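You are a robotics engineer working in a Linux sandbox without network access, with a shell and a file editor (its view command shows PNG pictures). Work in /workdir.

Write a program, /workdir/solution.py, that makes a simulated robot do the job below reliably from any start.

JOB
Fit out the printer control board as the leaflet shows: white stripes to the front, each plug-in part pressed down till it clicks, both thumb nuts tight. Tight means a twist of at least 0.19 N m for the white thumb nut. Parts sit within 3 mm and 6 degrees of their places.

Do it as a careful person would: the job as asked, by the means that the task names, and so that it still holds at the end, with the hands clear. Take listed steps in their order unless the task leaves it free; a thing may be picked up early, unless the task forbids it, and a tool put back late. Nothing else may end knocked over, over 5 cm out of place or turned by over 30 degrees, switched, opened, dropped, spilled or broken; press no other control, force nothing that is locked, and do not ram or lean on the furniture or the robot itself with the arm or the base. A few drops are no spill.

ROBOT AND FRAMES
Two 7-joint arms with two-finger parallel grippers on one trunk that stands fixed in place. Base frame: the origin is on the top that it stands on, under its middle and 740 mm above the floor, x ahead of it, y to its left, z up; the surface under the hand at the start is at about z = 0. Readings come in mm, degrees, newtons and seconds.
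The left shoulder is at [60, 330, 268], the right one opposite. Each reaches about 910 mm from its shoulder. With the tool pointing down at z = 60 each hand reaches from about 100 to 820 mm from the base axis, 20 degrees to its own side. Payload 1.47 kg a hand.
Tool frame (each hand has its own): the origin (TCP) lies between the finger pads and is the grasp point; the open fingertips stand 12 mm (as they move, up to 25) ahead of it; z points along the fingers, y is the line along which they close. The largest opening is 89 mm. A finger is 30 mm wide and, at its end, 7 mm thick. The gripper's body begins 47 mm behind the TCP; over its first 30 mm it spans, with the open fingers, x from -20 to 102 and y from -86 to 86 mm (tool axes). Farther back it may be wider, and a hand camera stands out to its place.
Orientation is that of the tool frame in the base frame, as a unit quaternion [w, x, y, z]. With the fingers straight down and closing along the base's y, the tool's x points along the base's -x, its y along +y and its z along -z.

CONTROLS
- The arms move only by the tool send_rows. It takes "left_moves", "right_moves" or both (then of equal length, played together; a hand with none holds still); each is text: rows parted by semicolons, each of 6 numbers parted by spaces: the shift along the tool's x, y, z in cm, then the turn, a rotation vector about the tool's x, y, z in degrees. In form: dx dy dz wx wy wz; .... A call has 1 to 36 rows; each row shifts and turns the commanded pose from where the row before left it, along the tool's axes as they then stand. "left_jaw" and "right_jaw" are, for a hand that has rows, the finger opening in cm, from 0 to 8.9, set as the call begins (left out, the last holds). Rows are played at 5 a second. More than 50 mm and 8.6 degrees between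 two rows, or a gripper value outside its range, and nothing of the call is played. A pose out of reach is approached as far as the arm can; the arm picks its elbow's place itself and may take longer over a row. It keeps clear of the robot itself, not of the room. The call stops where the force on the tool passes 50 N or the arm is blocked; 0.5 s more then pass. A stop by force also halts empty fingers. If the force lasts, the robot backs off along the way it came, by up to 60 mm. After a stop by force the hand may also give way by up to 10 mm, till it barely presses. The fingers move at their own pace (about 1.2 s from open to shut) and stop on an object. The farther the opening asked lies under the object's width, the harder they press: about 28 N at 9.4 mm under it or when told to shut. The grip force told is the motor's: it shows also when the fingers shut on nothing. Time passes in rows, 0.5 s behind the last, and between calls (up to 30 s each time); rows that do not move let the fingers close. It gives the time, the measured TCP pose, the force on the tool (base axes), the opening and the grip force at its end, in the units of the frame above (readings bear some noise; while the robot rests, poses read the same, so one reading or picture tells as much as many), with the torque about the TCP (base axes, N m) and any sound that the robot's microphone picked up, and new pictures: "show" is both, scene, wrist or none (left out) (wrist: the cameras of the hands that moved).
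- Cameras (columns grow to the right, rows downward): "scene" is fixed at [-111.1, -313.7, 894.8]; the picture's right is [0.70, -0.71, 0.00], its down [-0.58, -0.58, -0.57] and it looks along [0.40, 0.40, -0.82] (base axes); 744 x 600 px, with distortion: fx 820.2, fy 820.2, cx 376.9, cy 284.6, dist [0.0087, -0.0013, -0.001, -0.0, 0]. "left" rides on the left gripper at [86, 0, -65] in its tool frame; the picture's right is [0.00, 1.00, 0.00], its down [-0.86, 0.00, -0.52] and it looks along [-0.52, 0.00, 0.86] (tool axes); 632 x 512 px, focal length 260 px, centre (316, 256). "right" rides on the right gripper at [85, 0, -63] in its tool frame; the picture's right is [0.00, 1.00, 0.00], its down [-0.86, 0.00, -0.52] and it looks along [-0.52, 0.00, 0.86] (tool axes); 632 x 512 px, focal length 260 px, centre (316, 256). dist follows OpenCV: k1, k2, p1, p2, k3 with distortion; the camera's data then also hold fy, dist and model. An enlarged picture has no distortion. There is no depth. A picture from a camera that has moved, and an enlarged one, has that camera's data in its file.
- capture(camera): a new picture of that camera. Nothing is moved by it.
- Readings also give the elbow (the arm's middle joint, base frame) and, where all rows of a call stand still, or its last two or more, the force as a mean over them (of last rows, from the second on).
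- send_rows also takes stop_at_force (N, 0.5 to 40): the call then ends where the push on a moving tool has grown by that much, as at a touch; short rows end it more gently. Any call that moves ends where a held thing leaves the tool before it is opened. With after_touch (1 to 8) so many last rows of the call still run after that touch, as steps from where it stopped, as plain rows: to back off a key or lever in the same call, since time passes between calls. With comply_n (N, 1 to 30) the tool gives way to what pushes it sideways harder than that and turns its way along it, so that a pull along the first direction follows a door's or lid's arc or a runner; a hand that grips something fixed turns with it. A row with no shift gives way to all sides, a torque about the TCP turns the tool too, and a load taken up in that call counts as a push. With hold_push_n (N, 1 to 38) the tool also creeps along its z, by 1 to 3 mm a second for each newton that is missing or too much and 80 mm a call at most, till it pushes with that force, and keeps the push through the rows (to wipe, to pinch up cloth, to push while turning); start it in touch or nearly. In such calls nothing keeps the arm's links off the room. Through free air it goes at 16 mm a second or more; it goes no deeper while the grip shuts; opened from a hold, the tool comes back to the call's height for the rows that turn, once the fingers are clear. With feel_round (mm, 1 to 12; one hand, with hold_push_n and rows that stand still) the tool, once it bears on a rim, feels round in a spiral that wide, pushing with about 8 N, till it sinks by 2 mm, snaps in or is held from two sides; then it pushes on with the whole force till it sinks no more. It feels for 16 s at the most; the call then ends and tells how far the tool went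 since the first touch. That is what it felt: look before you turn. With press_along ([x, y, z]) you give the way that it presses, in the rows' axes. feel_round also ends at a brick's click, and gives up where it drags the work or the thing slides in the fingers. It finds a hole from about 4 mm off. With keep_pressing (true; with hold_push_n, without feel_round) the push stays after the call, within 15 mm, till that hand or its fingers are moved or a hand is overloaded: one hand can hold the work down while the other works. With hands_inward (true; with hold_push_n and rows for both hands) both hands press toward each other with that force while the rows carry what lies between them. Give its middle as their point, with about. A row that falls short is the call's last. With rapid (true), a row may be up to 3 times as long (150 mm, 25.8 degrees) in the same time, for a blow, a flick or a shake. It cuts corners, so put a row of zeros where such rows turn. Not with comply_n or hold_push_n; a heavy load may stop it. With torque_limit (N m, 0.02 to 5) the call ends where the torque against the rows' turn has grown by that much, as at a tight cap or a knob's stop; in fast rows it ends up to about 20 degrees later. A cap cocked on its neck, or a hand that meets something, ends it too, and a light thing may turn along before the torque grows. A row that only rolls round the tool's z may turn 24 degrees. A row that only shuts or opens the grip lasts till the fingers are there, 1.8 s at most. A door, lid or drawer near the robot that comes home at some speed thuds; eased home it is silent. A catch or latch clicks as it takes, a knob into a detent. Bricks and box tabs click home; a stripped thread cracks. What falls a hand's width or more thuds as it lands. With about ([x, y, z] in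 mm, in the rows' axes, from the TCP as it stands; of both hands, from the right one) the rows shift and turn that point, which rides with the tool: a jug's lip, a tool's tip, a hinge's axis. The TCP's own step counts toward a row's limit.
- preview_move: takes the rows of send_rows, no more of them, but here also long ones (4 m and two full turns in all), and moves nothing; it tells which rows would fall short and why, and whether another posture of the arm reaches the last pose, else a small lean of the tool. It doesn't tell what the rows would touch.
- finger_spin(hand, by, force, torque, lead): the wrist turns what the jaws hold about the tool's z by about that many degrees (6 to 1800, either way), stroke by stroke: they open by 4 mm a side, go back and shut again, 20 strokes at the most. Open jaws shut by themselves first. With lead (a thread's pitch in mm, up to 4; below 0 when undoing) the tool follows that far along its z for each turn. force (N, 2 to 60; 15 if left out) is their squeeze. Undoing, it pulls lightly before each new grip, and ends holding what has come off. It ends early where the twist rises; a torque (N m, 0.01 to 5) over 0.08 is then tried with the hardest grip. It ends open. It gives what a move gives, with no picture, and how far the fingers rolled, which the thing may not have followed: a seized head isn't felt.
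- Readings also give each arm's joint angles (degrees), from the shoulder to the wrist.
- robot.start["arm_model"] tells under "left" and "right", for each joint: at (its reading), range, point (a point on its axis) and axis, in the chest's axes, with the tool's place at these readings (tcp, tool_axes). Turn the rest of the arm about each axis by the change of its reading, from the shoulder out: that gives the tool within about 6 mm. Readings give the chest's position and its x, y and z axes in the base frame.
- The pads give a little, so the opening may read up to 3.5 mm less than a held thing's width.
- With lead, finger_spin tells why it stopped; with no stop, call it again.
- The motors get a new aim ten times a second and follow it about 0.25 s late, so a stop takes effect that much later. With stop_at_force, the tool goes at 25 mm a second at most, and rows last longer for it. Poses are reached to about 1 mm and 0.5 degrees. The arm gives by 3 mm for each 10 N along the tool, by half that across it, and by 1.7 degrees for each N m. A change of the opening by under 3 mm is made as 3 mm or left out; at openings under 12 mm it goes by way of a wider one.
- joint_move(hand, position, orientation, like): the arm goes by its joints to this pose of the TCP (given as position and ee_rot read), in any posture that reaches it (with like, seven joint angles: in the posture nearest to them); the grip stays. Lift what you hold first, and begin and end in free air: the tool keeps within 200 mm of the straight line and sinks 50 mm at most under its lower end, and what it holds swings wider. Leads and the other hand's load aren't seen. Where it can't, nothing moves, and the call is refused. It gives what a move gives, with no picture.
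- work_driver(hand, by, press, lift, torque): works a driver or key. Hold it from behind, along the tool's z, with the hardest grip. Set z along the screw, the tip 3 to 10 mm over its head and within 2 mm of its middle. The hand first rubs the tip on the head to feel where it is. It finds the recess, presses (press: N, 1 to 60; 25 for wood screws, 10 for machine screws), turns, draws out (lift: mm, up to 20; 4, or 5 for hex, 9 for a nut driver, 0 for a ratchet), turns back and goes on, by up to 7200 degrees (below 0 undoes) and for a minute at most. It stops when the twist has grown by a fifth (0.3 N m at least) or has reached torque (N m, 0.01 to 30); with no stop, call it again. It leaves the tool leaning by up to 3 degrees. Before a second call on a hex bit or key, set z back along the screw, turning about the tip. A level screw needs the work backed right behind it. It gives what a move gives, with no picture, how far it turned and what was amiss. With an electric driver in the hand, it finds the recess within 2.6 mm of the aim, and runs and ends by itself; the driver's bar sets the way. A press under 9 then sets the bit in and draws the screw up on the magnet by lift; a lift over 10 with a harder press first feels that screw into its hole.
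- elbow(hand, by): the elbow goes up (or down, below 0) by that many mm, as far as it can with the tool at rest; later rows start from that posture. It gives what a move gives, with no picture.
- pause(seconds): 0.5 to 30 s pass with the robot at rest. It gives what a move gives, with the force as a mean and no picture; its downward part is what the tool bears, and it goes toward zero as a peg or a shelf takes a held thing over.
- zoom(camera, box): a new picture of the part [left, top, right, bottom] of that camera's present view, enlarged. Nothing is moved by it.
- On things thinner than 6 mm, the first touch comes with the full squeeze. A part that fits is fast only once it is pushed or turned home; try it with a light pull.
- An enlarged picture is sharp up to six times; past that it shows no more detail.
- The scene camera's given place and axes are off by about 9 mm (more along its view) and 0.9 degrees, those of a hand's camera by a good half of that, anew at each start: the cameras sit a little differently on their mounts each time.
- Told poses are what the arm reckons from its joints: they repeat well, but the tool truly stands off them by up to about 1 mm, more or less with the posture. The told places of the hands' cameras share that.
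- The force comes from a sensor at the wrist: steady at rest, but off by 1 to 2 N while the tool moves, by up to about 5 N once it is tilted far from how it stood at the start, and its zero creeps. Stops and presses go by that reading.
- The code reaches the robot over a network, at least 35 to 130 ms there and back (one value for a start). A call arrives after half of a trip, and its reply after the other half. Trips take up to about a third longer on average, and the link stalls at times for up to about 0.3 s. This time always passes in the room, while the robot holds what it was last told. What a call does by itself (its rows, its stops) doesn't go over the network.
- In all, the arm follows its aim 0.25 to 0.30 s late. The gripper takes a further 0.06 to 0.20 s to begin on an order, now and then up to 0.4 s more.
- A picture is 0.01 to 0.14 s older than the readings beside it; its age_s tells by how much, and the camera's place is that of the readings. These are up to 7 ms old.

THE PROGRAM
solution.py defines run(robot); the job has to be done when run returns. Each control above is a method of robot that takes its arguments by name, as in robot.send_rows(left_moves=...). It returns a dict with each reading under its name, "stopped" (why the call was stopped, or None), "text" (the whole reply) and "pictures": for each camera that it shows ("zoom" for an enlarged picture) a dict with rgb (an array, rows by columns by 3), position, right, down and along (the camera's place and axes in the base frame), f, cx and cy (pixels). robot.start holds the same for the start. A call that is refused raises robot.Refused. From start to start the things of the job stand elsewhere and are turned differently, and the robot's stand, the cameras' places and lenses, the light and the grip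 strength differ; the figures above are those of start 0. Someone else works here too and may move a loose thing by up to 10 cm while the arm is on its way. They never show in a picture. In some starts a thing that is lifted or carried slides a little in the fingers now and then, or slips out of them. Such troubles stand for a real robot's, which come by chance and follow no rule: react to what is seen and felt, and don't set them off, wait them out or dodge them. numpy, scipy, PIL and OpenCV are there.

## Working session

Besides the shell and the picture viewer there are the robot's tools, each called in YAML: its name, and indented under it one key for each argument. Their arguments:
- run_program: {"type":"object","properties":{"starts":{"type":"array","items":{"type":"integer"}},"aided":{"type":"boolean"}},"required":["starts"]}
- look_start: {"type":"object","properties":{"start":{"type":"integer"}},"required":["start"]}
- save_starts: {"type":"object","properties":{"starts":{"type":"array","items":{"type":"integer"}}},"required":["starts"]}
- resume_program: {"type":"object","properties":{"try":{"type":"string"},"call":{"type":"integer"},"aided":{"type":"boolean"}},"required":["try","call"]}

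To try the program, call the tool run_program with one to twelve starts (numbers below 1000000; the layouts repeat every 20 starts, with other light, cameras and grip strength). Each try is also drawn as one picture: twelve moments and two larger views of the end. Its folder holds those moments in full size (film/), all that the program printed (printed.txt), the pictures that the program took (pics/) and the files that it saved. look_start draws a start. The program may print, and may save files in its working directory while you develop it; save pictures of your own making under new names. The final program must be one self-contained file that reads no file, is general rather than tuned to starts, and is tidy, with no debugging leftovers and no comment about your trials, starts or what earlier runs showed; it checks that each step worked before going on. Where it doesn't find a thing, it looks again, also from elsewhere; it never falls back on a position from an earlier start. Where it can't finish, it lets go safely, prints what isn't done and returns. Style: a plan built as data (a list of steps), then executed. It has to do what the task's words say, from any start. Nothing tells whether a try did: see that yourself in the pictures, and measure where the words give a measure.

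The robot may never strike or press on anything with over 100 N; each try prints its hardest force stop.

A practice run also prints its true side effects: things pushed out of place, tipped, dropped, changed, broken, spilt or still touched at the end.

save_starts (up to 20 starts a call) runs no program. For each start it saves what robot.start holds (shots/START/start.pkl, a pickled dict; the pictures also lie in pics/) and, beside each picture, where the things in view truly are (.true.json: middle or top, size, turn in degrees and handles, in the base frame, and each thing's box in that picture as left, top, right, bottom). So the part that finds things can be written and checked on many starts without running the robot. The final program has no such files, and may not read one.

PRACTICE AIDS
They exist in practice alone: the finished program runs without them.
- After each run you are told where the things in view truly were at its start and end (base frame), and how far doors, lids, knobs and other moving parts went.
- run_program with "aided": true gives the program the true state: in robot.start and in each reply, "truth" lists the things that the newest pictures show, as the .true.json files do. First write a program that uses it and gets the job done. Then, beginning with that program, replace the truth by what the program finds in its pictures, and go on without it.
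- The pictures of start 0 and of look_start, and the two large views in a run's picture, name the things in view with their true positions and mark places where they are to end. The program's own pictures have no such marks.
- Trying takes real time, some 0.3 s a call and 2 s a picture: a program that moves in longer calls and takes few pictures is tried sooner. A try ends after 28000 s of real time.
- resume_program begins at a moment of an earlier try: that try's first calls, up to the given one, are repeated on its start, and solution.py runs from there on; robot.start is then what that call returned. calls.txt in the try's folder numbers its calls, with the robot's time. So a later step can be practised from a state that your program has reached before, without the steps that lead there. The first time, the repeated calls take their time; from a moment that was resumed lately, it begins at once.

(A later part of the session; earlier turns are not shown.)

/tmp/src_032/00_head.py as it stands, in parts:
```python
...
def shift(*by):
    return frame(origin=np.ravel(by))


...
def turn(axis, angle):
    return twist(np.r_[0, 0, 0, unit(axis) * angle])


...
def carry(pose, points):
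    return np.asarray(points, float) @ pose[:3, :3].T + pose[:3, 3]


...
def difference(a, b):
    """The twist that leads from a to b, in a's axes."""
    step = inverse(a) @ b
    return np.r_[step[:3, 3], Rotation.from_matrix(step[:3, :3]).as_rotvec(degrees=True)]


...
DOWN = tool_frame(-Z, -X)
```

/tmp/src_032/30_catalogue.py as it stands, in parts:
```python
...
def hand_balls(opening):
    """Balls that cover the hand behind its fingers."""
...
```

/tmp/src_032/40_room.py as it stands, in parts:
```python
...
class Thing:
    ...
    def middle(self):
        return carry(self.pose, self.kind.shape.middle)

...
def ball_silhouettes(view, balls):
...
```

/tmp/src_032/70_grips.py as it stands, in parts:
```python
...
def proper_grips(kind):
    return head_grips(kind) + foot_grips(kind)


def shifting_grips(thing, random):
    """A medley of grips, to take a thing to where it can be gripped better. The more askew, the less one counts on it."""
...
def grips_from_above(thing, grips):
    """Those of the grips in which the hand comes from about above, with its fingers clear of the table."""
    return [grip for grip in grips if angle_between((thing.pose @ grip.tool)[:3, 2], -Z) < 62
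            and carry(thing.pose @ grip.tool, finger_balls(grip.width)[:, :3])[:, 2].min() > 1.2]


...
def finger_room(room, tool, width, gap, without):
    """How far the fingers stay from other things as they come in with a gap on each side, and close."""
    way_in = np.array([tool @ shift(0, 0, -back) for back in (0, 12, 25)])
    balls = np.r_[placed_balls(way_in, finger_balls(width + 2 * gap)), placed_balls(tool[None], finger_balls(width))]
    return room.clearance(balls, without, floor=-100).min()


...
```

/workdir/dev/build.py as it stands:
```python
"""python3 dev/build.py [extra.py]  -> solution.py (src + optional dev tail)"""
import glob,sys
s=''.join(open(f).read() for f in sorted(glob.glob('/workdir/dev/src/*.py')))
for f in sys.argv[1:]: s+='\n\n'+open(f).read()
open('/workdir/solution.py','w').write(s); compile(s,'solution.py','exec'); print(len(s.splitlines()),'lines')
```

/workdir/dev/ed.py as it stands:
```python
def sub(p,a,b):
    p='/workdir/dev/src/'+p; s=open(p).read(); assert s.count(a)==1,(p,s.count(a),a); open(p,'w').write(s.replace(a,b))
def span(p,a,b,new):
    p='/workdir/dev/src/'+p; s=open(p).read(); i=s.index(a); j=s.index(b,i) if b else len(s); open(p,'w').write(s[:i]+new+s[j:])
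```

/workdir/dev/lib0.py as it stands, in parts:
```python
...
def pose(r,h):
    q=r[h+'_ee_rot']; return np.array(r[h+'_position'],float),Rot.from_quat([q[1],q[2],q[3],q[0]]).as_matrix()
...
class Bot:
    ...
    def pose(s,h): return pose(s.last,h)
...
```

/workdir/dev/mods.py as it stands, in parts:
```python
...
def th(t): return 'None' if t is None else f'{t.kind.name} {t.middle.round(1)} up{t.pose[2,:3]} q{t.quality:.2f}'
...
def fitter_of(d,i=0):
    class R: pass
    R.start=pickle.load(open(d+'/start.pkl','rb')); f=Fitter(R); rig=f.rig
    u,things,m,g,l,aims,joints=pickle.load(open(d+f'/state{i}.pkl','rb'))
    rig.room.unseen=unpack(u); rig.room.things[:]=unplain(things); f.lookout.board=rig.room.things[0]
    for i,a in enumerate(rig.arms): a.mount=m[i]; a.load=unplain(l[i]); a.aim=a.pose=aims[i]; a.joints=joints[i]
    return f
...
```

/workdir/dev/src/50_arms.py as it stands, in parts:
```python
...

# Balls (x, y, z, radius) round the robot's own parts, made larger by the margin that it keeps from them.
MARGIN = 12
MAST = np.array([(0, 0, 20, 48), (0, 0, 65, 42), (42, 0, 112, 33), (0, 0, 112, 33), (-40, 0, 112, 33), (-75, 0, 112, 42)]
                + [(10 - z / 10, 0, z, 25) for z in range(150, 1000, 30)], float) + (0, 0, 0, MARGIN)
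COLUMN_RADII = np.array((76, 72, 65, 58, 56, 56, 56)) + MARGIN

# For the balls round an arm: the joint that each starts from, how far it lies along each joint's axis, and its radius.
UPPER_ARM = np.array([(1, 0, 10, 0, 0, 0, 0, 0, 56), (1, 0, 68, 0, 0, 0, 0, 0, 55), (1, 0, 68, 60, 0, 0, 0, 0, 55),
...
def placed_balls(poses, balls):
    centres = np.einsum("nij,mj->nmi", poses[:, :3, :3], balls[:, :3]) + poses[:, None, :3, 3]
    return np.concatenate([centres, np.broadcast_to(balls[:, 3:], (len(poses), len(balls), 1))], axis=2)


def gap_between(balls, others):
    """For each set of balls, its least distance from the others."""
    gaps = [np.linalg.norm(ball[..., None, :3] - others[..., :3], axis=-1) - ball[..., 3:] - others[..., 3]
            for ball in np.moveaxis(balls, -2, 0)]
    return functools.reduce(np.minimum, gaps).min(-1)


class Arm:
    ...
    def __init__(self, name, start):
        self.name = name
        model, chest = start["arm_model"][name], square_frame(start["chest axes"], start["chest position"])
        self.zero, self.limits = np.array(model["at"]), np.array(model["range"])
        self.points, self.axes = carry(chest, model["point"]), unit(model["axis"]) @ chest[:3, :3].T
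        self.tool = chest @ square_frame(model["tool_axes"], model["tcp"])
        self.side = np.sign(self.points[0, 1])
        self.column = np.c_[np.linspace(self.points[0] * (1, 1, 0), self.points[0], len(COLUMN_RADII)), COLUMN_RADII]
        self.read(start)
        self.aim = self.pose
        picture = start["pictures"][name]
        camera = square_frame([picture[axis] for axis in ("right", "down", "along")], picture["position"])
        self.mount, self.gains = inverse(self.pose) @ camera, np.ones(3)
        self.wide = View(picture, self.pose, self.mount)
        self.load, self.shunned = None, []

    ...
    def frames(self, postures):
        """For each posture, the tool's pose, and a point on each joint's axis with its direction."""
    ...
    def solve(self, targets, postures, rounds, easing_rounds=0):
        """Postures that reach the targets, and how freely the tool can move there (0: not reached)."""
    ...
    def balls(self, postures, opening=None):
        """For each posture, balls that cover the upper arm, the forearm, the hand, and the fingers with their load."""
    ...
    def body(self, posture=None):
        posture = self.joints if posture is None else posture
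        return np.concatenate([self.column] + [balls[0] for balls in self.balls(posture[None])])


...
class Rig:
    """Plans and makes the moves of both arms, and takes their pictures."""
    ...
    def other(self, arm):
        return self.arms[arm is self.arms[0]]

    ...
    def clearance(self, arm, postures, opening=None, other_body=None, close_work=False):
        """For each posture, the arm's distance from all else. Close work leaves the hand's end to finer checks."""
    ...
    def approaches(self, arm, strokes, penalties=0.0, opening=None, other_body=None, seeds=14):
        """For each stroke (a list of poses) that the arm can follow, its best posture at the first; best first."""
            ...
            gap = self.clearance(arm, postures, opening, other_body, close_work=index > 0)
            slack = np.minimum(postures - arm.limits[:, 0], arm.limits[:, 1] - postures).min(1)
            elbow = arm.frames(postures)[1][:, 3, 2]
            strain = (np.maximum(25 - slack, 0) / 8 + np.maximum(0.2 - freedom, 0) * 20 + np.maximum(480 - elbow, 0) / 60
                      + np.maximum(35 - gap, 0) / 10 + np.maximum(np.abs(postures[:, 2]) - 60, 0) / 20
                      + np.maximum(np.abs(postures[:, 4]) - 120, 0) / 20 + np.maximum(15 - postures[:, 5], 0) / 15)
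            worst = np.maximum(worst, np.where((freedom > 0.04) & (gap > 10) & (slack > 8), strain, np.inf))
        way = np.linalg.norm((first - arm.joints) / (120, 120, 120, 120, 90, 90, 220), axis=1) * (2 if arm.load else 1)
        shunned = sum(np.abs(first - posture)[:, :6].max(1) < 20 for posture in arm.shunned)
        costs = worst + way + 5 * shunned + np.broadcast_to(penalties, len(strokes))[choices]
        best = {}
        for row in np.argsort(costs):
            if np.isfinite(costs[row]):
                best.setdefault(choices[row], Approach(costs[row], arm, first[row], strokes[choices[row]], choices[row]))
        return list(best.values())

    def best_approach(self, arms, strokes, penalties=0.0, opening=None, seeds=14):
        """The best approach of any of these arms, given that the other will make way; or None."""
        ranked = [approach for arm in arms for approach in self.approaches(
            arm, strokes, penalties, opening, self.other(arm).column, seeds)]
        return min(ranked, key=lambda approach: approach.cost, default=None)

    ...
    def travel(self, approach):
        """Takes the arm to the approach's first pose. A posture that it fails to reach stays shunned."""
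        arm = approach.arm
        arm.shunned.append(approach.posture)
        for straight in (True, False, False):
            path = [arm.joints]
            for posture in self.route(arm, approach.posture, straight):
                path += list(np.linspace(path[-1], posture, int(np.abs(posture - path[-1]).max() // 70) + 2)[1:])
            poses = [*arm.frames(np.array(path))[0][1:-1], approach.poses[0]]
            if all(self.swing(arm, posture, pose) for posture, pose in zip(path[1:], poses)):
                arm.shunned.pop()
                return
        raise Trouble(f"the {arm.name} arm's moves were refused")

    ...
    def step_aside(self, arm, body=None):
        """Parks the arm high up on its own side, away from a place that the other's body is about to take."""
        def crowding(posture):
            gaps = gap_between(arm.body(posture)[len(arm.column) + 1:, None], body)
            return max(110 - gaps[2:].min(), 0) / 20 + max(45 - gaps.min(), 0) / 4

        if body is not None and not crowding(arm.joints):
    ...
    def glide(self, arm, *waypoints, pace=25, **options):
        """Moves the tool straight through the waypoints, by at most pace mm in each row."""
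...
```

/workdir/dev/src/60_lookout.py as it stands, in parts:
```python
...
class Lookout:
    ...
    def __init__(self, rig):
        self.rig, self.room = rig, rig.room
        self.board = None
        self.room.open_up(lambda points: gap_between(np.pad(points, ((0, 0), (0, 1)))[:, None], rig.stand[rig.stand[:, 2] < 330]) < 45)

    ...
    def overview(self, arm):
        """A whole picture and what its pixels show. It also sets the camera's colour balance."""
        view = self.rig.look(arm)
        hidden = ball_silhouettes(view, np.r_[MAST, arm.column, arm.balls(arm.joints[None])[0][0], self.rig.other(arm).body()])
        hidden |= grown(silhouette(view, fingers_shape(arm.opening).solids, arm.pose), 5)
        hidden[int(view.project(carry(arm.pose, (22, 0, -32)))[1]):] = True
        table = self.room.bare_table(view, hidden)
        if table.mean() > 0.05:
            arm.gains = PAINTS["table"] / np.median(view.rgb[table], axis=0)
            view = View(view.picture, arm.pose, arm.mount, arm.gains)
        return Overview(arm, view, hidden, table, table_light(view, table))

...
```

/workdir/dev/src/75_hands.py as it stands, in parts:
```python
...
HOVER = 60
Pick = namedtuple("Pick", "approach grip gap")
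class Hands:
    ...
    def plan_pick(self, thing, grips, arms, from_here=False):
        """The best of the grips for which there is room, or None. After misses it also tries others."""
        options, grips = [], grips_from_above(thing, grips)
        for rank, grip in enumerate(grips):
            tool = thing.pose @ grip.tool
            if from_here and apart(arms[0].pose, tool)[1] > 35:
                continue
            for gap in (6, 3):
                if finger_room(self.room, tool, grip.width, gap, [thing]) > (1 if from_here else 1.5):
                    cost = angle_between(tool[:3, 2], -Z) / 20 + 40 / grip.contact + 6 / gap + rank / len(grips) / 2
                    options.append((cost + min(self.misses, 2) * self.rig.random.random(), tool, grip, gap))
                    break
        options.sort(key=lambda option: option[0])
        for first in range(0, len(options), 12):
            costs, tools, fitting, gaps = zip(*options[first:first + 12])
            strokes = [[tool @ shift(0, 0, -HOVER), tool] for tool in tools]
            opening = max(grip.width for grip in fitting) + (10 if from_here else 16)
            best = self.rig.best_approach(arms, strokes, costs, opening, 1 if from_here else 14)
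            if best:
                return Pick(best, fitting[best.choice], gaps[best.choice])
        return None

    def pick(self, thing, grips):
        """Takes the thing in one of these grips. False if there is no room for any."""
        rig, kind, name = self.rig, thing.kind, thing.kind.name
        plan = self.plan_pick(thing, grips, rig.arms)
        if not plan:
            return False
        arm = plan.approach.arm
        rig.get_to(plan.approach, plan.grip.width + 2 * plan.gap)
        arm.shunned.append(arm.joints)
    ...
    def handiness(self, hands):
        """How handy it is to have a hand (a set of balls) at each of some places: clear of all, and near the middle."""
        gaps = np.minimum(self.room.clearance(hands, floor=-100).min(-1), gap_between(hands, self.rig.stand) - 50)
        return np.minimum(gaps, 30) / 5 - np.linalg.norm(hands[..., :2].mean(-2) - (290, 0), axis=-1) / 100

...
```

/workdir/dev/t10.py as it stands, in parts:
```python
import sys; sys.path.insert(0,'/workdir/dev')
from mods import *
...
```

```bash
cd /workdir && cat > /tmp/e.py <<'E'
import sys; sys.path.insert(0,'/workdir/dev')
from ed import *
f='50_arms.py'
sub(f,"[(10 - z / 10, 0, z, 25) for z in range(150, 1000, 30)]","[(27 - 0.24 * z, 0, z, 25) for z in range(150, 1000, 30)]")
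sub(f,'''        self.points, self.axes = carry(chest''','''        self.limits[1, 0] = max(self.limits[1, 0], -85)  # the upper arm is not to lie back flat
        self.points, self.axes = carry(chest''')
sub(f,'''        shunned = sum(np.abs(first - posture)[:, :6].max(1) < 20 for posture in arm.shunned)
        costs = worst + way + 5 * shunned + np.broadcast_to(penalties, len(strokes))[choices]
''','''        costs = worst + way + np.broadcast_to(penalties, len(strokes))[choices]
        for posture in arm.shunned:
            costs += 3 * (np.abs(first - posture)[:, :6].max(1) < 20)
            costs += 3 * (np.abs(targets[rows, 0] - arm.frames(posture[None])[0]) < (0.2, 0.2, 0.2, 25)).all((1, 2))
''')
sub(f,'''        for straight in (True, False, False):
''','''        for straight, stride in ((True, 70), (True, 14), (False, 14)):
''')
sub(f,".max() // 70) + 2)",".max() // stride) + 2)")
sub(f,'''            return max(110 - gaps[2:].min(), 0) / 20 + max(45 - gaps.min(), 0) / 4
''','''            return max(100 - gaps[4:].min(), 0) / 20 + max(30 - gaps.min(), 0) / 3
''')
f='60_lookout.py'
sub(f,"rig.stand[rig.stand[:, 2] < 330]) < 45)","rig.stand[rig.stand[:, 2] < 330]) < 33)")
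sub(f,'''        hidden = ball_silhouettes(view, np.r_[MAST, arm.column, arm.balls(arm.joints[None])[0][0], self.rig.other(arm).body()])
''','''        own = np.r_[self.rig.stand, arm.balls(arm.joints[None])[0][0]] - (0, 0, 0, MARGIN)
        hidden = ball_silhouettes(view, np.r_[own, self.rig.other(arm).body()[len(arm.column):]])
''')
f='75_hands.py'
sub(f,"gap_between(hands, self.rig.stand) - 50)","gap_between(hands, self.rig.stand) - 40)")
span(f,"        for first in range(0, len(options), 12):","    def pick(self",'''        plan = None
        for first in range(0, len(options), 12):
            costs, tools, fitting, gaps = zip(*options[first:first + 12])
            if plan and (from_here or plan.approach.cost < costs[0] + 5):
                break
            strokes = [[tool @ shift(0, 0, -HOVER), tool] for tool in tools]
            opening = max(grip.width for grip in fitting) + (10 if from_here else 16)
            best = self.rig.best_approach(arms, strokes, costs, opening, 1 if from_here else 14)
            if best and not (plan and plan.approach.cost < best.cost):
                plan = Pick(best, fitting[best.choice], gaps[best.choice])
        return plan

''')
E
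python3 /tmp/e.py; python3 dev/t10.py 032_start16 9 "radio module" 2>&1 | cut -c1-250;  python3 dev/t10.py 032_start15 1 "green driver" 2>&1 | cut -c1-250; python3 dev/t10.py 032_start17 6 "blue fuse" 2>&1 | cut -c1-250;  python3 dev/t10.py 027_start8 7 "wide terminal block" 2>&1 | cut -c1-250
```

```text
radio module [207.4 341.3   7.2] up[0. 0. 1.] q0.71
   26 left 0.1 None
   26 right 0.0 None
   958 left 3.8 (np.float64(10.4), array([23., 23.]), 6, array([-0.14,  0.67, -0.73]), array([ 33., -11.,  12., 162., -21.,  68., 162.]), array([32.]))
   958 right 3.3 (np.float64(8.0), array([28., 26.]), 6, array([-0.08,  0.12, -0.99]), array([ 80.,  45.,  -8.,  76.,  14.,  54., 131.]), array([18.]))
green driver [179.8  73.8   7.3] up[ 0.98  0.   -0.2 ] q0.67
   92 left 0.1 None
   92 right 0.0 None
   596 left 4.0 (np.float64(11.8), array([22.,  6.]), 6, array([-0.15, -0.15, -0.98]), array([ 43., -27.,  14., 168.,  30.,  40.,  11.]), array([36.]))
   596 right 4.0 (np.float64(9.7), array([22.,  6.]), 6, array([-0.11, -0.17, -0.98]), array([ 50.,  14.,  23., 123.,  -3.,  56., -85.]), array([38.]))
green driver [ 6.8 89.6  7.3] up[ 0.98  0.   -0.2 ] q0.64
   92 left 0.0 None
   92 right 0.0 None
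   656 left 1.5 None
   656 right 1.5 None
blue fuse [ 108.5 -192.5    2.6] up[ 0.  1. -0.] q0.92
   80 left 0.1 (np.float64(5.6), array([19., 13.]), 6, array([ 0., -0., -1.]), array([ 82.,  20.,   1., 116.,  -0.,  44., 104.]), array([34.]))
   80 right 0.0 (np.float64(15.0), array([19., 13.]), 6, array([ 0., -0., -1.]), array([130., -30., -46., 163., 148., -42., -88.]), array([34.]))
   109 left 0.2 (np.float64(5.0), array([19., 24.]), 6, array([-0.02, -0.01, -1.  ]), array([ 88.,  20.,  -4., 115.,   4.,  44., 101.]), array([32.]))
   109 right 0.5 (np.float64(15.0), array([19.,  6.]), 6, array([-0.66, -0.25, -0.71]), array([ 127.,  -40.,  -91.,  152.,  -19.,   74., -136.]), array([40.]))
```

```bash
cd /workdir && cat > dev/x_test.py <<'E'
def _preview(rig,arm,poses,jaw=None):
    rows=[difference(a,b)/(10,10,10,1,1,1) for a,b in zip([arm.pose,*poses],poses)]
    o={arm.name+"_moves":"; ".join(" ".join(f"{v:.4f}" for v in r) for r in rows)}
    t=rig.robot.preview_move(**o)['text']; m=re.search(r'\(row (\d+): (.*?); short by ([\d.]+)',t)
    return (int(m[1]),m[2].replace('the arm would meet ','').replace("the robot's ",'').replace('the other arm','arm')[:12],float(m[3])) if m else (0,'-',0)
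def run(robot):
    rig=Rig(robot); L,R=rig.arms; rig.room.unseen[:]=False
    for a in rig.arms: rig.glide(a,shift(0,0,400-a.pose[2,3])@a.pose,pace=45,opening=35)
    rig.room.unseen[0,0,0]=True
    rig.step_aside(L)
    for bearing in (0,-45,-85):
      for yaw in (0,90,180):
       for lean in (0,20):
        T=lambda d,z: turn(Z,bearing)@shift(d,0,z)@turn(Y,lean)@turn(Z,yaw)@DOWN
        d0=200 if yaw==0 else 130
        ap=rig.approaches(R,[[T(d0,140),T(d0,30)]],other_body=L.body())
        if not ap: print('no',bearing,yaw,lean); continue
        try: rig.travel(ap[0])
        except Trouble as e: print(e); continue
        out=[]
        for z in (15,40,80,140):
            row,why,short=_preview(rig,R,[T(d0,z),T(0,z)])
            b=np.r_[hand_balls(35)]; g=gap_between(placed_balls(T(short,z)[None],b),MAST)[0]; g2=gap_between(placed_balls(T(short,z)[None],np.delete(b,13,0)),MAST)[0]
            out.append(f'z{z}: {why[:4]} {short if row==2 else -short:.0f} g{g:.0f}/{g2:.0f}')
        print(bearing,yaw,lean,' | '.join(out))
E
python3 dev/build.py dev/x_debug.py dev/x_test.py
```

```text
2256 lines
```

run_program:
  starts: [16]

```text
start 16: the program ran to its end; ended at 26 s after 34 calls; force stops 0; side effects: none; picture: runs/039_start16/film.png
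truly, at the start (base frame, mm): orange fan bridge middle [445.0, -11.0, 8.0], turned -94.0 degrees; green motor driver middle [235.0, 47.0, 7.0], turned 29.0 degrees; green motor driver middle [187.0, 184.0, 7.0], turned -113.0 degrees; green motor driver middle [495.0, 121.0, 7.0], turned 151.0 degrees; purple motor driver middle [265.0, 254.0, 7.0], turned 51.0 degrees; purple motor driver middle [240.0, 100.0, 7.0], turned 79.0 degrees; blue radio module middle [206.0, 342.0, 7.0], turned -168.0 degrees; red fuse middle [252.0, -270.0, 3.0], turned -168.0 degrees; blue fuse middle [280.0, -59.0, 3.0], turned 94.0 degrees; wide terminal block middle [177.0, -152.0, 6.0], turned 39.0 degrees; narrow terminal block middle [342.0, -195.0, 6.0], turned -109.0 degrees; white thumb nut middle [367.0, -126.0, 8.0], turned -28.0 degrees; white thumb nut middle [421.0, -208.0, 8.0], turned -86.0 degrees; teal filament spool middle [365.0, 385.0, 84.0], turned 0.0 degrees; white plug holder middle [290.0, -170.0, 5.0], turned -90.0 degrees; clogged drive shaft middle [305.0, -380.0, 39.0], turned -90.0 degrees
truly, at the end (base frame, mm): orange fan bridge middle [445.0, -11.0, 8.0], turned -94.0 degrees; green motor driver middle [235.0, 47.0, 7.0], turned 29.0 degrees; green motor driver middle [187.0, 184.0, 7.0], turned -113.0 degrees; green motor driver middle [495.0, 121.0, 7.0], turned 151.0 degrees; purple motor driver middle [265.0, 254.0, 7.0], turned 51.0 degrees; purple motor driver middle [240.0, 100.0, 7.0], turned 79.0 degrees; blue radio module middle [206.0, 342.0, 7.0], turned -168.0 degrees; blue fuse middle [280.0, -59.0, 3.0], turned 94.0 degrees; wide terminal block middle [177.0, -152.0, 6.0], turned 39.0 degrees; narrow terminal block middle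 [342.0, -195.0, 6.0], turned -109.0 degrees; white thumb nut middle [367.0, -126.0, 8.0], turned -28.0 degrees; white thumb nut middle [421.0, -208.0, 8.0], turned -86.0 degrees; white plug holder middle [290.0, -170.0, 5.0], turned -90.0 degrees; teal filament spool middle [365.0, 385.0, 84.0], turned 0.0 degrees; clogged drive shaft middle [305.0, -380.0, 39.0], turned -90.0 degrees; orange shaft holder middle [305.0, -380.0, 8.0], turned -90.0 degrees
no 0 0 0
0 0 20 z15: body 86 g-53/-53 | z40: body 78 g-36/-36 | z80: body 69 g-39/-39 | z140: body 53 g-40/-40
no 0 90 0
no 0 90 20
no 0 180 0
0 180 20 z15: body 62 g-57/-22 | z40: body 72 g-31/-20 | z80: body 51 g-30/-30 | z140: body 24 g-18/-9
no -45 0 0
-45 0 20 z15: body 87 g-44/-44 | z40: body 83 g-34/-34 | z80: body 75 g-35/-35 | z140: body 59 g-34/-34
no -45 90 0
-45 90 20 z15: body 83 g-18/-18 | z40: body 91 g-14/-14 | z80: body 69 g-26/-26 | z140: body 49 g-20/-20
no -45 180 0
-45 180 20 z15: body 62 g-33/-14 | z40: body 72 g-15/-8 | z80: body 51 g-30/-30 | z140: body 34 g-17/-17
no -85 0 0
no -85 0 20
no -85 90 0
no -85 90 20
no -85 180 0
no -85 180 20
```

```bash
cd /workdir && cat > /tmp/e.py <<'E'
import sys; sys.path.insert(0,'/workdir/dev')
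from ed import *
f='50_arms.py'
span(f,"# Balls (x, y, z, radius) round the robot's own","# For the balls round an arm",'''MARGIN = 12  # added to the arms' radii, since the robot keeps this much farther from itself than from the room
COLUMN_RADII = np.array((76, 72, 65, 58, 56, 56, 56)) + MARGIN
MAST = np.array([(0, 0, 20, 45), (0, 0, 65, 40), (42, 0, 112, 31), (0, 0, 112, 31), (-40, 0, 112, 31), (-75, 0, 112, 42)]
                + [(27 - 0.24 * z, 0, z, 28) for z in range(150, 1000, 30)], float)

''')
f='60_lookout.py'
sub(f,"rig.stand[rig.stand[:, 2] < 330]) < 33)","rig.stand[rig.stand[:, 2] < 330]) < 44)")
sub(f,'''        own = np.r_[self.rig.stand, arm.balls(arm.joints[None])[0][0]] - (0, 0, 0, MARGIN)
        hidden = ball_silhouettes(view, np.r_[own, self.rig.other(arm).body()[len(arm.column):]])
''','''        other = self.rig.other(arm)
        links = np.r_[arm.column, other.column, arm.balls(arm.joints[None])[0][0]] - (0, 0, 0, MARGIN)
        hidden = ball_silhouettes(view, np.r_[MAST, links, other.body()[len(other.column):]])
''')
f='75_hands.py'
sub(f,"gap_between(hands, self.rig.stand) - 40)","gap_between(hands, self.rig.stand) - 45)")
E
python3 /tmp/e.py; python3 dev/t10.py 032_start15 1 "green driver" 2>&1 | cut -c1-250;  python3 dev/t10.py 027_start8 7 "wide terminal block" 2>&1 | cut -c1-250; python3 dev/t10.py 027_start8 7 "wide block" 2>&1 | cut -c1-250; grep -n "Kind(" dev/src/30_catalogue.py | cut -c1-150
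```

```text
green driver [179.8  73.8   7.3] up[ 0.98  0.   -0.2 ] q0.67
   92 left 0.1 None
   92 right 0.0 None
   596 left 3.9 (np.float64(11.8), array([22.,  6.]), 6, array([-0.15, -0.15, -0.98]), array([ 43., -27.,  14., 168.,  30.,  40.,  11.]), array([36.]))
   596 right 3.8 (np.float64(9.7), array([22.,  6.]), 6, array([-0.11, -0.17, -0.98]), array([ 50.,  14.,  23., 123.,  -3.,  56., -85.]), array([38.]))
green driver [ 6.8 89.6  7.3] up[ 0.98  0.   -0.2 ] q0.64
   92 left 0.0 None
   92 right 0.0 None
   656 left 1.4 None
   656 right 1.4 None
Traceback (most recent call last):
  File "/workdir/dev/t10.py", line 3, in <module>
    f=fitter_of('runs/'+sys.argv[1],int(sys.argv[2])); kind=KN[sys.argv[3]]
                                                            ~~^^^^^^^^^^^^^
KeyError: 'wide block'
112:BOARD = Kind("board", board_shape(), "red")
113:GREEN_DRIVER = Kind("green driver", driver_shape("green"), "green", 360, ((0, 13),), 10.5, 6, (180,))
114:PURPLE_DRIVER = Kind("purple driver", driver_shape("purple"), "purple", 360, ((0, 13),), 10.5, 6, (180,))
115:RED_FUSE = Kind("red fuse", fuse_shape("red"), "red", 180, ((0, 13),), 10.5, 6.4)
116:BLUE_FUSE = Kind("blue fuse", fuse_shape("blue"), "blue", 180, ((0, 13),), 10.5, 6.4)
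117:WIDE_BLOCK = Kind("wide terminal block", terminal_shape(22), "green", 360, ((0, 15.5),), 13, 8.2, (180,))
118:NARROW_BLOCK = Kind("narrow terminal block", terminal_shape(11.9), "green", 360, ((3.5, 15.5),), 13, 8.2, (90, 180, 270))
119:RADIO = Kind("radio module", radio_shape(), "blue white", 360, ((0, 7.2), (0, 11)), 8.5, 6, (180,))
120:BRIDGE = Kind("fan bridge", bridge_shape(), "orange", 180, ((0, 6.5), (0, 9.5), (-22, 6.5), (22, 6.5)), 0, STUD_TOP - POST_TOP)
121:NUT = Kind("thumb nut", nut_shape(), "white", 30, ((0, 6.5), (0, 9)), 4, 5.2)
122:HOLDER = Kind("plug holder", holder_shape(), "white", 180)
```

```bash
cd /workdir && cat > dev/t16.py <<'E'
import sys; sys.path.insert(0,'/workdir/dev')
from mods import *
f=fitter_of('runs/'+sys.argv[1],int(sys.argv[2])); rig=f.rig; near=np.array([float(v) for v in sys.argv[3].split(',')])
t=min(f.room.things,key=lambda t:np.linalg.norm(t.middle[:2]-near)); print(th(t))
for name,G in (('proper',proper_grips(t.kind)),('shift',shifting_grips(t,rig.random))):
    G=grips_from_above(t,G); n=len(G); G=[g for g in G if finger_room(f.room,t.pose@g.tool,g.width,3,[t])>1.5]; print(name,n,len(G))
    if not G: continue
    T=np.array([t.pose@g.tool for g in G])
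    for arm in rig.arms:
        k=10; TT=np.repeat(T,k,0); q,fr=arm.solve(TT,rig.random.uniform((-160,-60,-70,60,-150,-40,-170),(160,40,70,170,150,110,170),(len(TT),7)),36,24); ok=fr>.04; q=q[ok]; TT=TT[ok]
        upper,fore,hand,ends=arm.balls(q,35); ob=rig.other(arm).column; tool=hand
        c=dict(hr=f.room.clearance(tool).min(1)+12,fr=f.room.clearance(fore).min(1),fm=gap_between(fore,MAST),tm=gap_between(tool,MAST),o=gap_between(np.concatenate([fore,tool],1),ob),um=gap_between(upper[:,2:],np.r_[MAST,ob]),tc=gap_between(tool,arm.column),tu=gap_between(tool,upper),hf=gap_between(hand[:,:-2],fore[:,3:])+5,slack=np.minimum(q-arm.limits[:,0],arm.limits[:,1]-q).min(1)+2)
        m=np.min(list(c.values()),0); print(arm.name,len(q),'pass',{k:int((v>10).sum()) for k,v in c.items()})
        for i in np.argsort(-m)[:3]: print('  ',q[i].round(),TT[i][:3,2],' '.join(f'{k}{v[i]:.0f}' for k,v in c.items() if v[i]<30))
E
python3 dev/t16.py 032_start15 1 7,90; python3 dev/t16.py 027_start8 7 27,-92
```

```text
green driver [ 6.8 89.6  7.3] up[ 0.98  0.   -0.2 ] q0.64
proper 6 0
shift 586 1
left 8 pass {'hr': 8, 'fr': 8, 'fm': 2, 'tm': 0, 'o': 8, 'um': 8, 'tc': 8, 'tu': 8, 'hf': 8, 'slack': 8}
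   [104.  -3.  15. 158. -31.  45.  48.] [ 0.45  0.03 -0.89] hr29 fm-14 tm-43 slack25
   [ 40. -68.  95. 155.  55.  62. -17.] [ 0.45  0.03 -0.89] hr29 tm-43 slack19
   [  96.   30.   37.  134.  134.  -54. -106.] [ 0.45  0.03 -0.89] hr29 fm-22 tm-43
right 7 pass {'hr': 7, 'fr': 7, 'fm': 0, 'tm': 0, 'o': 7, 'um': 7, 'tc': 7, 'tu': 7, 'hf': 7, 'slack': 2}
   [ 12. -80.  98. 131.  62.  65. 166.] [ 0.45  0.03 -0.89] hr29 fm-16 tm-43 slack7
   [ 12. -80.  98. 131.  62.  65. 166.] [ 0.45  0.03 -0.89] hr29 fm-16 tm-43 slack7
   [ 12. -80.  98. 131.  62.  65. 166.] [ 0.45  0.03 -0.89] hr29 fm-16 tm-43 slack7
narrow terminal block [175.2 -13.4   6. ] up[1. 0. 0.] q0.91
proper 5 5
left 33 pass {'hr': 33, 'fr': 33, 'fm': 28, 'tm': 33, 'o': 33, 'um': 30, 'tc': 33, 'tu': 33, 'hf': 29, 'slack': 28}
   [ 83.   6. -12. 149.   3.  26.   8.] [-0.  0. -1.] hr25
   [ 90.   6. -19. 149.   5.  26.   7.] [-0.  0. -1.] hr25
   [ 53.   6.  18. 149.  -4.  26.  13.] [-0.  0. -1.] hr25
right 31 pass {'hr': 31, 'fr': 31, 'fm': 24, 'tm': 31, 'o': 31, 'um': 29, 'tc': 31, 'tu': 31, 'hf': 30, 'slack': 26}
   [-16. -27.  92. 154.  51.  36.  92.] [-0.  0. -1.] hr25 slack29
   [ 94.  -2. -26. 158.  -2.  23. 130.] [-0.  0. -1.] hr25 slack25
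   [ 72.  -2.  -3. 158.  -0.  23. 129.] [-0.  0. -1.] hr25 slack25
shift 920 920
left 5240 pass {'hr': 4986, 'fr': 5185, 'fm': 3842, 'tm': 4897, 'o': 5235, 'um': 5007, 'tc': 5236, 'tu': 5208, 'hf': 5053, 'slack': 3876}
   [ 48.  33.  40. 120. 138. -47. -34.] [ 0.15  0.08 -0.99] 
   [ 59.   5.  14. 149. -21.  31. 121.] [ 0.15  0.08 -0.99] 
   [ 72.   4.   2. 149. -20.  30. 120.] [ 0.15  0.08 -0.99] 
right 5553 pass {'hr': 5249, 'fr': 5492, 'fm': 4265, 'tm': 5226, 'o': 5541, 'um': 5301, 'tc': 5553, 'tu': 5548, 'hf': 5382, 'slack': 4211}
   [ 67.   3.  -0. 150.  12.  35.  33.] [-0.16 -0.07 -0.98] 
   [ 62.   3.   5. 150.  12.  35.  34.] [-0.16 -0.07 -0.98] 
   [ 53.   3.  14. 150.  11.  35.  34.] [-0.16 -0.07 -0.98] 
```

```bash
cd /workdir && python3 dev/build.py dev/x_debug.py
```

```text
2229 lines
```

run_program:
  starts: [15,16,17,20,21,22]

```text
start 15: the program ran to its end; ended at 2089 s after 1206 calls; force stops 0; side effects: none; picture: runs/040_start15/film.png
truly, at the start (base frame, mm): orange fan bridge middle [375.0, -20.0, 8.0], turned -90.0 degrees; green motor driver middle [180.0, 75.0, 7.0], turned 70.0 degrees; green motor driver middle [7.0, 90.0, 7.0], turned 123.0 degrees; green motor driver middle [319.0, 109.0, 7.0], turned -95.0 degrees; purple motor driver middle [323.0, 179.0, 7.0], turned 104.0 degrees; purple motor driver middle [315.0, 254.0, 7.0], turned 57.0 degrees; blue radio module middle [378.0, 245.0, 7.0], turned 168.0 degrees; red fuse middle [267.0, -190.0, 3.0], turned -15.0 degrees; blue fuse middle [137.0, -135.0, 3.0], turned -3.0 degrees; wide terminal block middle [395.0, -170.0, 6.0], turned -48.0 degrees; narrow terminal block middle [262.0, -289.0, 6.0], turned -69.0 degrees; white thumb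 nut middle [324.0, -157.0, 8.0], turned -82.0 degrees; white thumb nut middle [313.0, -240.0, 8.0], turned -105.0 degrees; teal filament spool middle [265.0, 335.0, 84.0], turned 0.0 degrees; leaflet middle [534.0, -20.0, 133.0], turned -90.0 degrees; white plug holder middle [190.0, -220.0, 5.0], turned -90.0 degrees
truly, at the end (base frame, mm): orange fan bridge middle [275.0, -20.0, 54.0], turned -90.0 degrees; blue radio module middle [228.0, -80.0, 23.0], turned -90.0 degrees; red fuse middle [228.0, 43.0, 25.0], turned 90.0 degrees; blue fuse middle [228.0, 15.0, 24.0], turned -90.0 degrees; wide terminal block middle [228.0, -17.0, 25.0], turned -90.0 degrees; narrow terminal block middle [228.0, -44.0, 25.0], turned -90.0 degrees; white thumb nut middle [275.0, -110.0, 58.0], turned -97.0 degrees; white thumb nut middle [275.0, 70.0, 58.0], turned -98.0 degrees; teal filament spool middle [263.0, 352.0, 82.0], turned 1.0 degrees; black thumb nut middle [190.0, -538.0, 64.0], turned -90.0 degrees; small white gear middle [231.0, -600.0, 67.0], turned 0.0 degrees; leaflet middle [484.0, -600.0, 133.0], turned -90.0 degrees; ball bearing middle [266.0, 435.0, 15.0], turned -90.0 degrees; clogged drive shaft middle [205.0, -430.0, 39.0], turned -90.0 degrees; big white gear middle [190.0, -600.0, 69.0], turned -90.0 degrees; leaflet middle [533.0, 580.0, 133.0], turned -90.0 degrees
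The board is fitted out.

start 16: the program ran to its end; ended at 1369 s after 767 calls; force stops 0; side effects: none; picture: runs/040_start16/film.png
truly, at the start (base frame, mm): orange fan bridge middle [445.0, -11.0, 8.0], turned -94.0 degrees; green motor driver middle [235.0, 47.0, 7.0], turned 29.0 degrees; green motor driver middle [187.0, 184.0, 7.0], turned -113.0 degrees; green motor driver middle [495.0, 121.0, 7.0], turned 151.0 degrees; purple motor driver middle [265.0, 254.0, 7.0], turned 51.0 degrees; purple motor driver middle [240.0, 100.0, 7.0], turned 79.0 degrees; blue radio module middle [206.0, 342.0, 7.0], turned -168.0 degrees; red fuse middle [252.0, -270.0, 3.0], turned -168.0 degrees; blue fuse middle [280.0, -59.0, 3.0], turned 94.0 degrees; wide terminal block middle [177.0, -152.0, 6.0], turned 39.0 degrees; narrow terminal block middle [342.0, -195.0, 6.0], turned -109.0 degrees; white thumb nut middle [367.0, -126.0, 8.0], turned -28.0 degrees; white thumb nut middle [421.0, -208.0, 8.0], turned -86.0 degrees; teal filament spool middle [365.0, 385.0, 84.0], turned 0.0 degrees; white plug holder middle [290.0, -170.0, 5.0], turned -90.0 degrees; clogged drive shaft middle [305.0, -380.0, 39.0], turned -90.0 degrees
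truly, at the end (base frame, mm): orange fan bridge middle [375.0, 30.0, 54.0], turned -90.0 degrees; green motor driver middle [375.0, 58.0, 27.0], turned -90.0 degrees; green motor driver middle [375.0, 86.0, 27.0], turned -90.0 degrees; blue radio module middle [328.0, -30.0, 23.0], turned -91.0 degrees; red fuse middle [328.0, 93.0, 24.0], turned 91.0 degrees; blue fuse middle [328.0, 64.0, 24.0], turned 90.0 degrees; wide terminal block middle [328.0, 33.0, 25.0], turned -90.0 degrees; narrow terminal block middle [328.0, 6.0, 25.0], turned -90.0 degrees; white thumb nut middle [375.0, -60.0, 58.0], turned -94.0 degrees; white thumb nut middle [375.0, 120.0, 58.0], turned -71.0 degrees; teal filament spool middle [365.0, 385.0, 84.0], turned 0.0 degrees; black thumb nut middle [290.0, -488.0, 64.0], turned -90.0 degrees; small white gear middle [331.0, -550.0, 67.0], turned 0.0 degrees; big white gear middle [290.0, -550.0, 69.0], turned -90.0 degrees; green bearing cover middle [290.0, -550.0, 51.0], turned -90.0 degrees; new drive shaft middle [290.0, -550.0, 50.0], turned -90.0 degrees
The board is fitted out.

start 17: the program ran to its end; ended at 1371 s after 752 calls; force stops 0; side effects: none; picture: runs/040_start17/film.png
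truly, at the start (base frame, mm): orange fan bridge middle [470.0, 28.0, 8.0], turned 95.0 degrees; green motor driver middle [240.0, 2.0, 7.0], turned -89.0 degrees; green motor driver middle [231.0, 114.0, 7.0], turned -105.0 degrees; green motor driver middle [157.0, 120.0, 7.0], turned 28.0 degrees; purple motor driver middle [170.0, 37.0, 7.0], turned -44.0 degrees; purple motor driver middle [344.0, 125.0, 7.0], turned -23.0 degrees; blue radio module middle [283.0, 99.0, 7.0], turned 144.0 degrees; red fuse middle [405.0, -416.0, 3.0], turned -68.0 degrees; blue fuse middle [108.0, -193.0, 3.0], turned -69.0 degrees; wide terminal block middle [476.0, -263.0, 6.0], turned 44.0 degrees; narrow terminal block middle [274.0, -61.0, 6.0], turned -62.0 degrees; white thumb nut middle [468.0, -208.0, 8.0], turned 139.0 degrees; white thumb nut middle [399.0, -280.0, 8.0], turned -89.0 degrees; teal filament spool middle [365.0, 285.0, 84.0], turned 0.0 degrees; white plug holder middle [290.0, -270.0, 5.0], turned -90.0 degrees; grey spool chock middle [365.0, 285.0, 11.0], turned -90.0 degrees
truly, at the end (base frame, mm): orange fan bridge middle [374.0, -70.0, 54.0], turned 90.0 degrees; purple motor driver middle [375.0, -98.0, 27.0], turned -90.0 degrees; blue radio module middle [328.0, -130.0, 22.0], turned -91.0 degrees; red fuse middle [328.0, -7.0, 24.0], turned -90.0 degrees; blue fuse middle [328.0, -35.0, 24.0], turned 90.0 degrees; wide terminal block middle [328.0, -67.0, 25.0], turned -90.0 degrees; narrow terminal block middle [328.0, -94.0, 25.0], turned -90.0 degrees; white thumb nut middle [375.0, -160.0, 58.0], turned 112.0 degrees; white thumb nut middle [375.0, 20.0, 58.0], turned -37.0 degrees; teal filament spool middle [365.0, 285.0,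 84.0], turned 0.0 degrees; black thumb nut middle [290.0, -588.0, 64.0], turned -90.0 degrees; clogged drive shaft middle [305.0, -480.0, 39.0], turned -90.0 degrees; small white gear middle [331.0, -650.0, 67.0], turned 0.0 degrees; ball bearing middle [324.0, 385.0, 15.0], turned -90.0 degrees; ball bearing middle [366.0, 385.0, 15.0], turned -90.0 degrees; big white gear middle [290.0, -650.0, 69.0], turned -90.0 degrees
The board is fitted out.

start 20: the program ran to its end; ended at 1380 s after 691 calls; force stops 0; side effects: none; picture: runs/040_start20/film.png
truly, at the start (base frame, mm): orange fan bridge middle [482.0, -112.0, 8.0], turned 99.0 degrees; green motor driver middle [220.0, 358.0, 7.0], turned 115.0 degrees; green motor driver middle [475.0, 210.0, 7.0], turned -136.0 degrees; green motor driver middle [197.0, 116.0, 7.0], turned 124.0 degrees; purple motor driver middle [229.0, 268.0, 7.0], turned 44.0 degrees; purple motor driver middle [331.0, 261.0, 7.0], turned 2.0 degrees; blue radio module middle [461.0, 280.0, 7.0], turned -16.0 degrees; red fuse middle [232.0, -41.0, 3.0], turned -88.0 degrees; blue fuse middle [180.0, -181.0, 3.0], turned -35.0 degrees; wide terminal block middle [350.0, -211.0, 6.0], turned -106.0 degrees; narrow terminal block middle [289.0, 41.0, 6.0], turned 67.0 degrees; white thumb nut middle [474.0, 41.0, 8.0], turned -113.0 degrees; white thumb nut middle [372.0, -80.0, 8.0], turned -63.0 degrees; white plug holder middle [290.0, -120.0, 5.0], turned -90.0 degrees; teal filament spool middle [365.0, 435.0, 84.0], turned 0.0 degrees; clogged drive shaft middle [305.0, -330.0, 39.0], turned -90.0 degrees
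truly, at the end (base frame, mm): orange fan bridge middle [482.0, -112.0, 8.0], turned 99.0 degrees; green motor driver middle [375.0, 80.0, 27.0], turned -90.0 degrees; green motor driver middle [375.0, 108.0, 27.0], turned -90.0 degrees; green motor driver middle [375.0, 136.0, 27.0], turned -90.0 degrees; purple motor driver middle [229.0, 268.0, 7.0], turned 44.0 degrees; purple motor driver middle [331.0, 261.0, 7.0], turned 2.0 degrees; red fuse middle [232.0, -41.0, 3.0], turned -88.0 degrees; wide terminal block middle [350.0, -211.0, 6.0], turned -106.0 degrees; narrow terminal block middle [289.0, 41.0, 6.0], turned 67.0 degrees; white thumb nut middle [474.0, 41.0, 8.0], turned -113.0 degrees; white thumb nut middle [372.0, -80.0, 8.0], turned -63.0 degrees; teal filament spool middle [365.0, 435.0, 84.0], turned 0.0 degrees; black thumb nut middle [290.0, -438.0, 64.0], turned -90.0 degrees; small white gear middle [331.0, -500.0, 67.0], turned 0.0 degrees; big white gear middle [290.0, -500.0, 69.0], turned -90.0 degrees; green bearing cover middle [290.0, -500.0, 51.0], turned -90.0 degrees
Stopped: the green driver does not lie where and as it did.
Not done: plug green driver (Z); plug purple driver (E0); plug purple driver (E1); plug red fuse (10 A); plug blue fuse (15 A); plug wide terminal block (POWER); plug narrow terminal block (BED); plug radio module (front right); lay fan bridge (both studs); lay thumb nut (left stud); tighten thumb nut (left stud); lay thumb nut (right stud); tighten thumb nut (right stud).

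start 21: the program ran to its end; ended at 1411 s after 789 calls; force stops 0; side effects: none; picture: runs/040_start21/film.png
truly, at the start (base frame, mm): orange fan bridge middle [469.0, -13.0, 8.0], turned -88.0 degrees; green motor driver middle [243.0, 157.0, 7.0], turned 103.0 degrees; green motor driver middle [374.0, 198.0, 9.0], turned 0.0 degrees; green motor driver middle [228.0, 24.0, 7.0], turned 84.0 degrees; purple motor driver middle [202.0, 110.0, 7.0], turned 134.0 degrees; purple motor driver middle [470.0, 191.0, 7.0], turned 54.0 degrees; blue radio module middle [242.0, 265.0, 7.0], turned 31.0 degrees; red fuse middle [367.0, -50.0, 4.0], turned 6.0 degrees; blue fuse middle [459.0, -234.0, 3.0], turned -98.0 degrees; wide terminal block middle [380.0, -256.0, 6.0], turned 167.0 degrees; narrow terminal block middle [410.0, -209.0, 6.0], turned 59.0 degrees; white thumb nut middle [401.0, -97.0, 8.0], turned -85.0 degrees; white thumb nut middle [353.0, -138.0, 8.0], turned -77.0 degrees; white plug holder middle [290.0, -120.0, 5.0], turned -90.0 degrees; clogged drive shaft middle [305.0, -330.0, 39.0], turned -90.0 degrees; leaflet middle [619.0, -7.0, 133.0], turned -87.0 degrees
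truly, at the end (base frame, mm): orange fan bridge middle [375.0, 80.0, 54.0], turned -90.0 degrees; green motor driver middle [375.0, 108.0, 27.0], turned -90.0 degrees; green motor driver middle [375.0, 80.0, 27.0], turned -90.0 degrees; green motor driver middle [375.0, 136.0, 27.0], turned -90.0 degrees; purple motor driver middle [375.0, 24.0, 27.0], turned -90.0 degrees; purple motor driver middle [375.0, 52.0, 27.0], turned -90.0 degrees; blue radio module middle [328.0, 20.0, 23.0], turned -90.0 degrees; red fuse middle [328.0, 143.0, 24.0], turned 90.0 degrees; blue fuse middle [328.0, 114.0, 24.0], turned 90.0 degrees; wide terminal block middle [328.0, 83.0, 25.0], turned -90.0 degrees; narrow terminal block middle [328.0, 56.0, 25.0], turned -90.0 degrees; white thumb nut middle [375.0, -10.0, 58.0], turned -95.0 degrees; white thumb nut middle [375.0, 170.0, 58.0], turned -71.0 degrees; teal filament spool middle [365.0, 435.0, 84.0], turned 0.0 degrees; black thumb nut middle [290.0, -438.0, 64.0], turned -90.0 degrees; small white gear middle [331.0, -500.0, 67.0], turned 0.0 degrees
The board is fitted out.

start 22: the program ran to its end; ended at 1652 s after 925 calls; force stops 0; side effects: none; picture: runs/040_start22/film.png
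truly, at the start (base frame, mm): orange fan bridge middle [425.0, -70.0, 8.0], turned -90.0 degrees; green motor driver middle [462.0, 207.0, 7.0], turned 148.0 degrees; green motor driver middle [164.0, 40.0, 7.0], turned 7.0 degrees; green motor driver middle [373.0, -41.0, 7.0], turned 85.0 degrees; purple motor driver middle [262.0, 148.0, 7.0], turned 103.0 degrees; purple motor driver middle [260.0, 53.0, 7.0], turned 116.0 degrees; blue radio module middle [388.0, 119.0, 7.0], turned -52.0 degrees; red fuse middle [179.0, -300.0, 3.0], turned -83.0 degrees; blue fuse middle [377.0, -141.0, 3.0], turned 58.0 degrees; wide terminal block middle [159.0, -115.0, 6.0], turned -164.0 degrees; narrow terminal block middle [223.0, -154.0, 6.0], turned 27.0 degrees; white thumb nut middle [413.0, -209.0, 8.0], turned 45.0 degrees; white thumb nut middle [359.0, -362.0, 8.0], turned 81.0 degrees; leaflet middle [584.0, -70.0, 133.0], turned -90.0 degrees; teal filament spool middle [315.0, 285.0, 84.0], turned 0.0 degrees; grey spool chock middle [315.0, 285.0, 11.0], turned -90.0 degrees
truly, at the end (base frame, mm): orange fan bridge middle [326.0, -71.0, 54.0], turned -90.0 degrees; purple motor driver middle [325.0, -126.0, 27.0], turned -90.0 degrees; blue radio module middle [278.0, -130.0, 22.0], turned -90.0 degrees; red fuse middle [278.0, -7.0, 24.0], turned 90.0 degrees; blue fuse middle [278.0, -36.0, 24.0], turned 89.0 degrees; wide terminal block middle [278.0, -67.0, 25.0], turned -90.0 degrees; narrow terminal block middle [278.0, -94.0, 25.0], turned -90.0 degrees; white thumb nut middle [325.0, -160.0, 58.0], turned 52.0 degrees; white thumb nut middle [325.0, 20.0, 58.0], turned 111.0 degrees; teal filament spool middle [315.0, 285.0, 84.0], turned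 0.0 degrees; black thumb nut middle [240.0, -588.0, 64.0], turned -90.0 degrees; clogged drive shaft middle [255.0, -480.0, 39.0], turned -90.0 degrees; ball bearing middle [316.0, 385.0, 15.0], turned -90.0 degrees; ball bearing middle [358.0, 385.0, 15.0], turned -90.0 degrees; small white gear middle [281.0, -650.0, 67.0], turned 0.0 degrees; ball bearing middle [274.0, 385.0, 15.0], turned -90.0 degrees
The board is fitted out.
```

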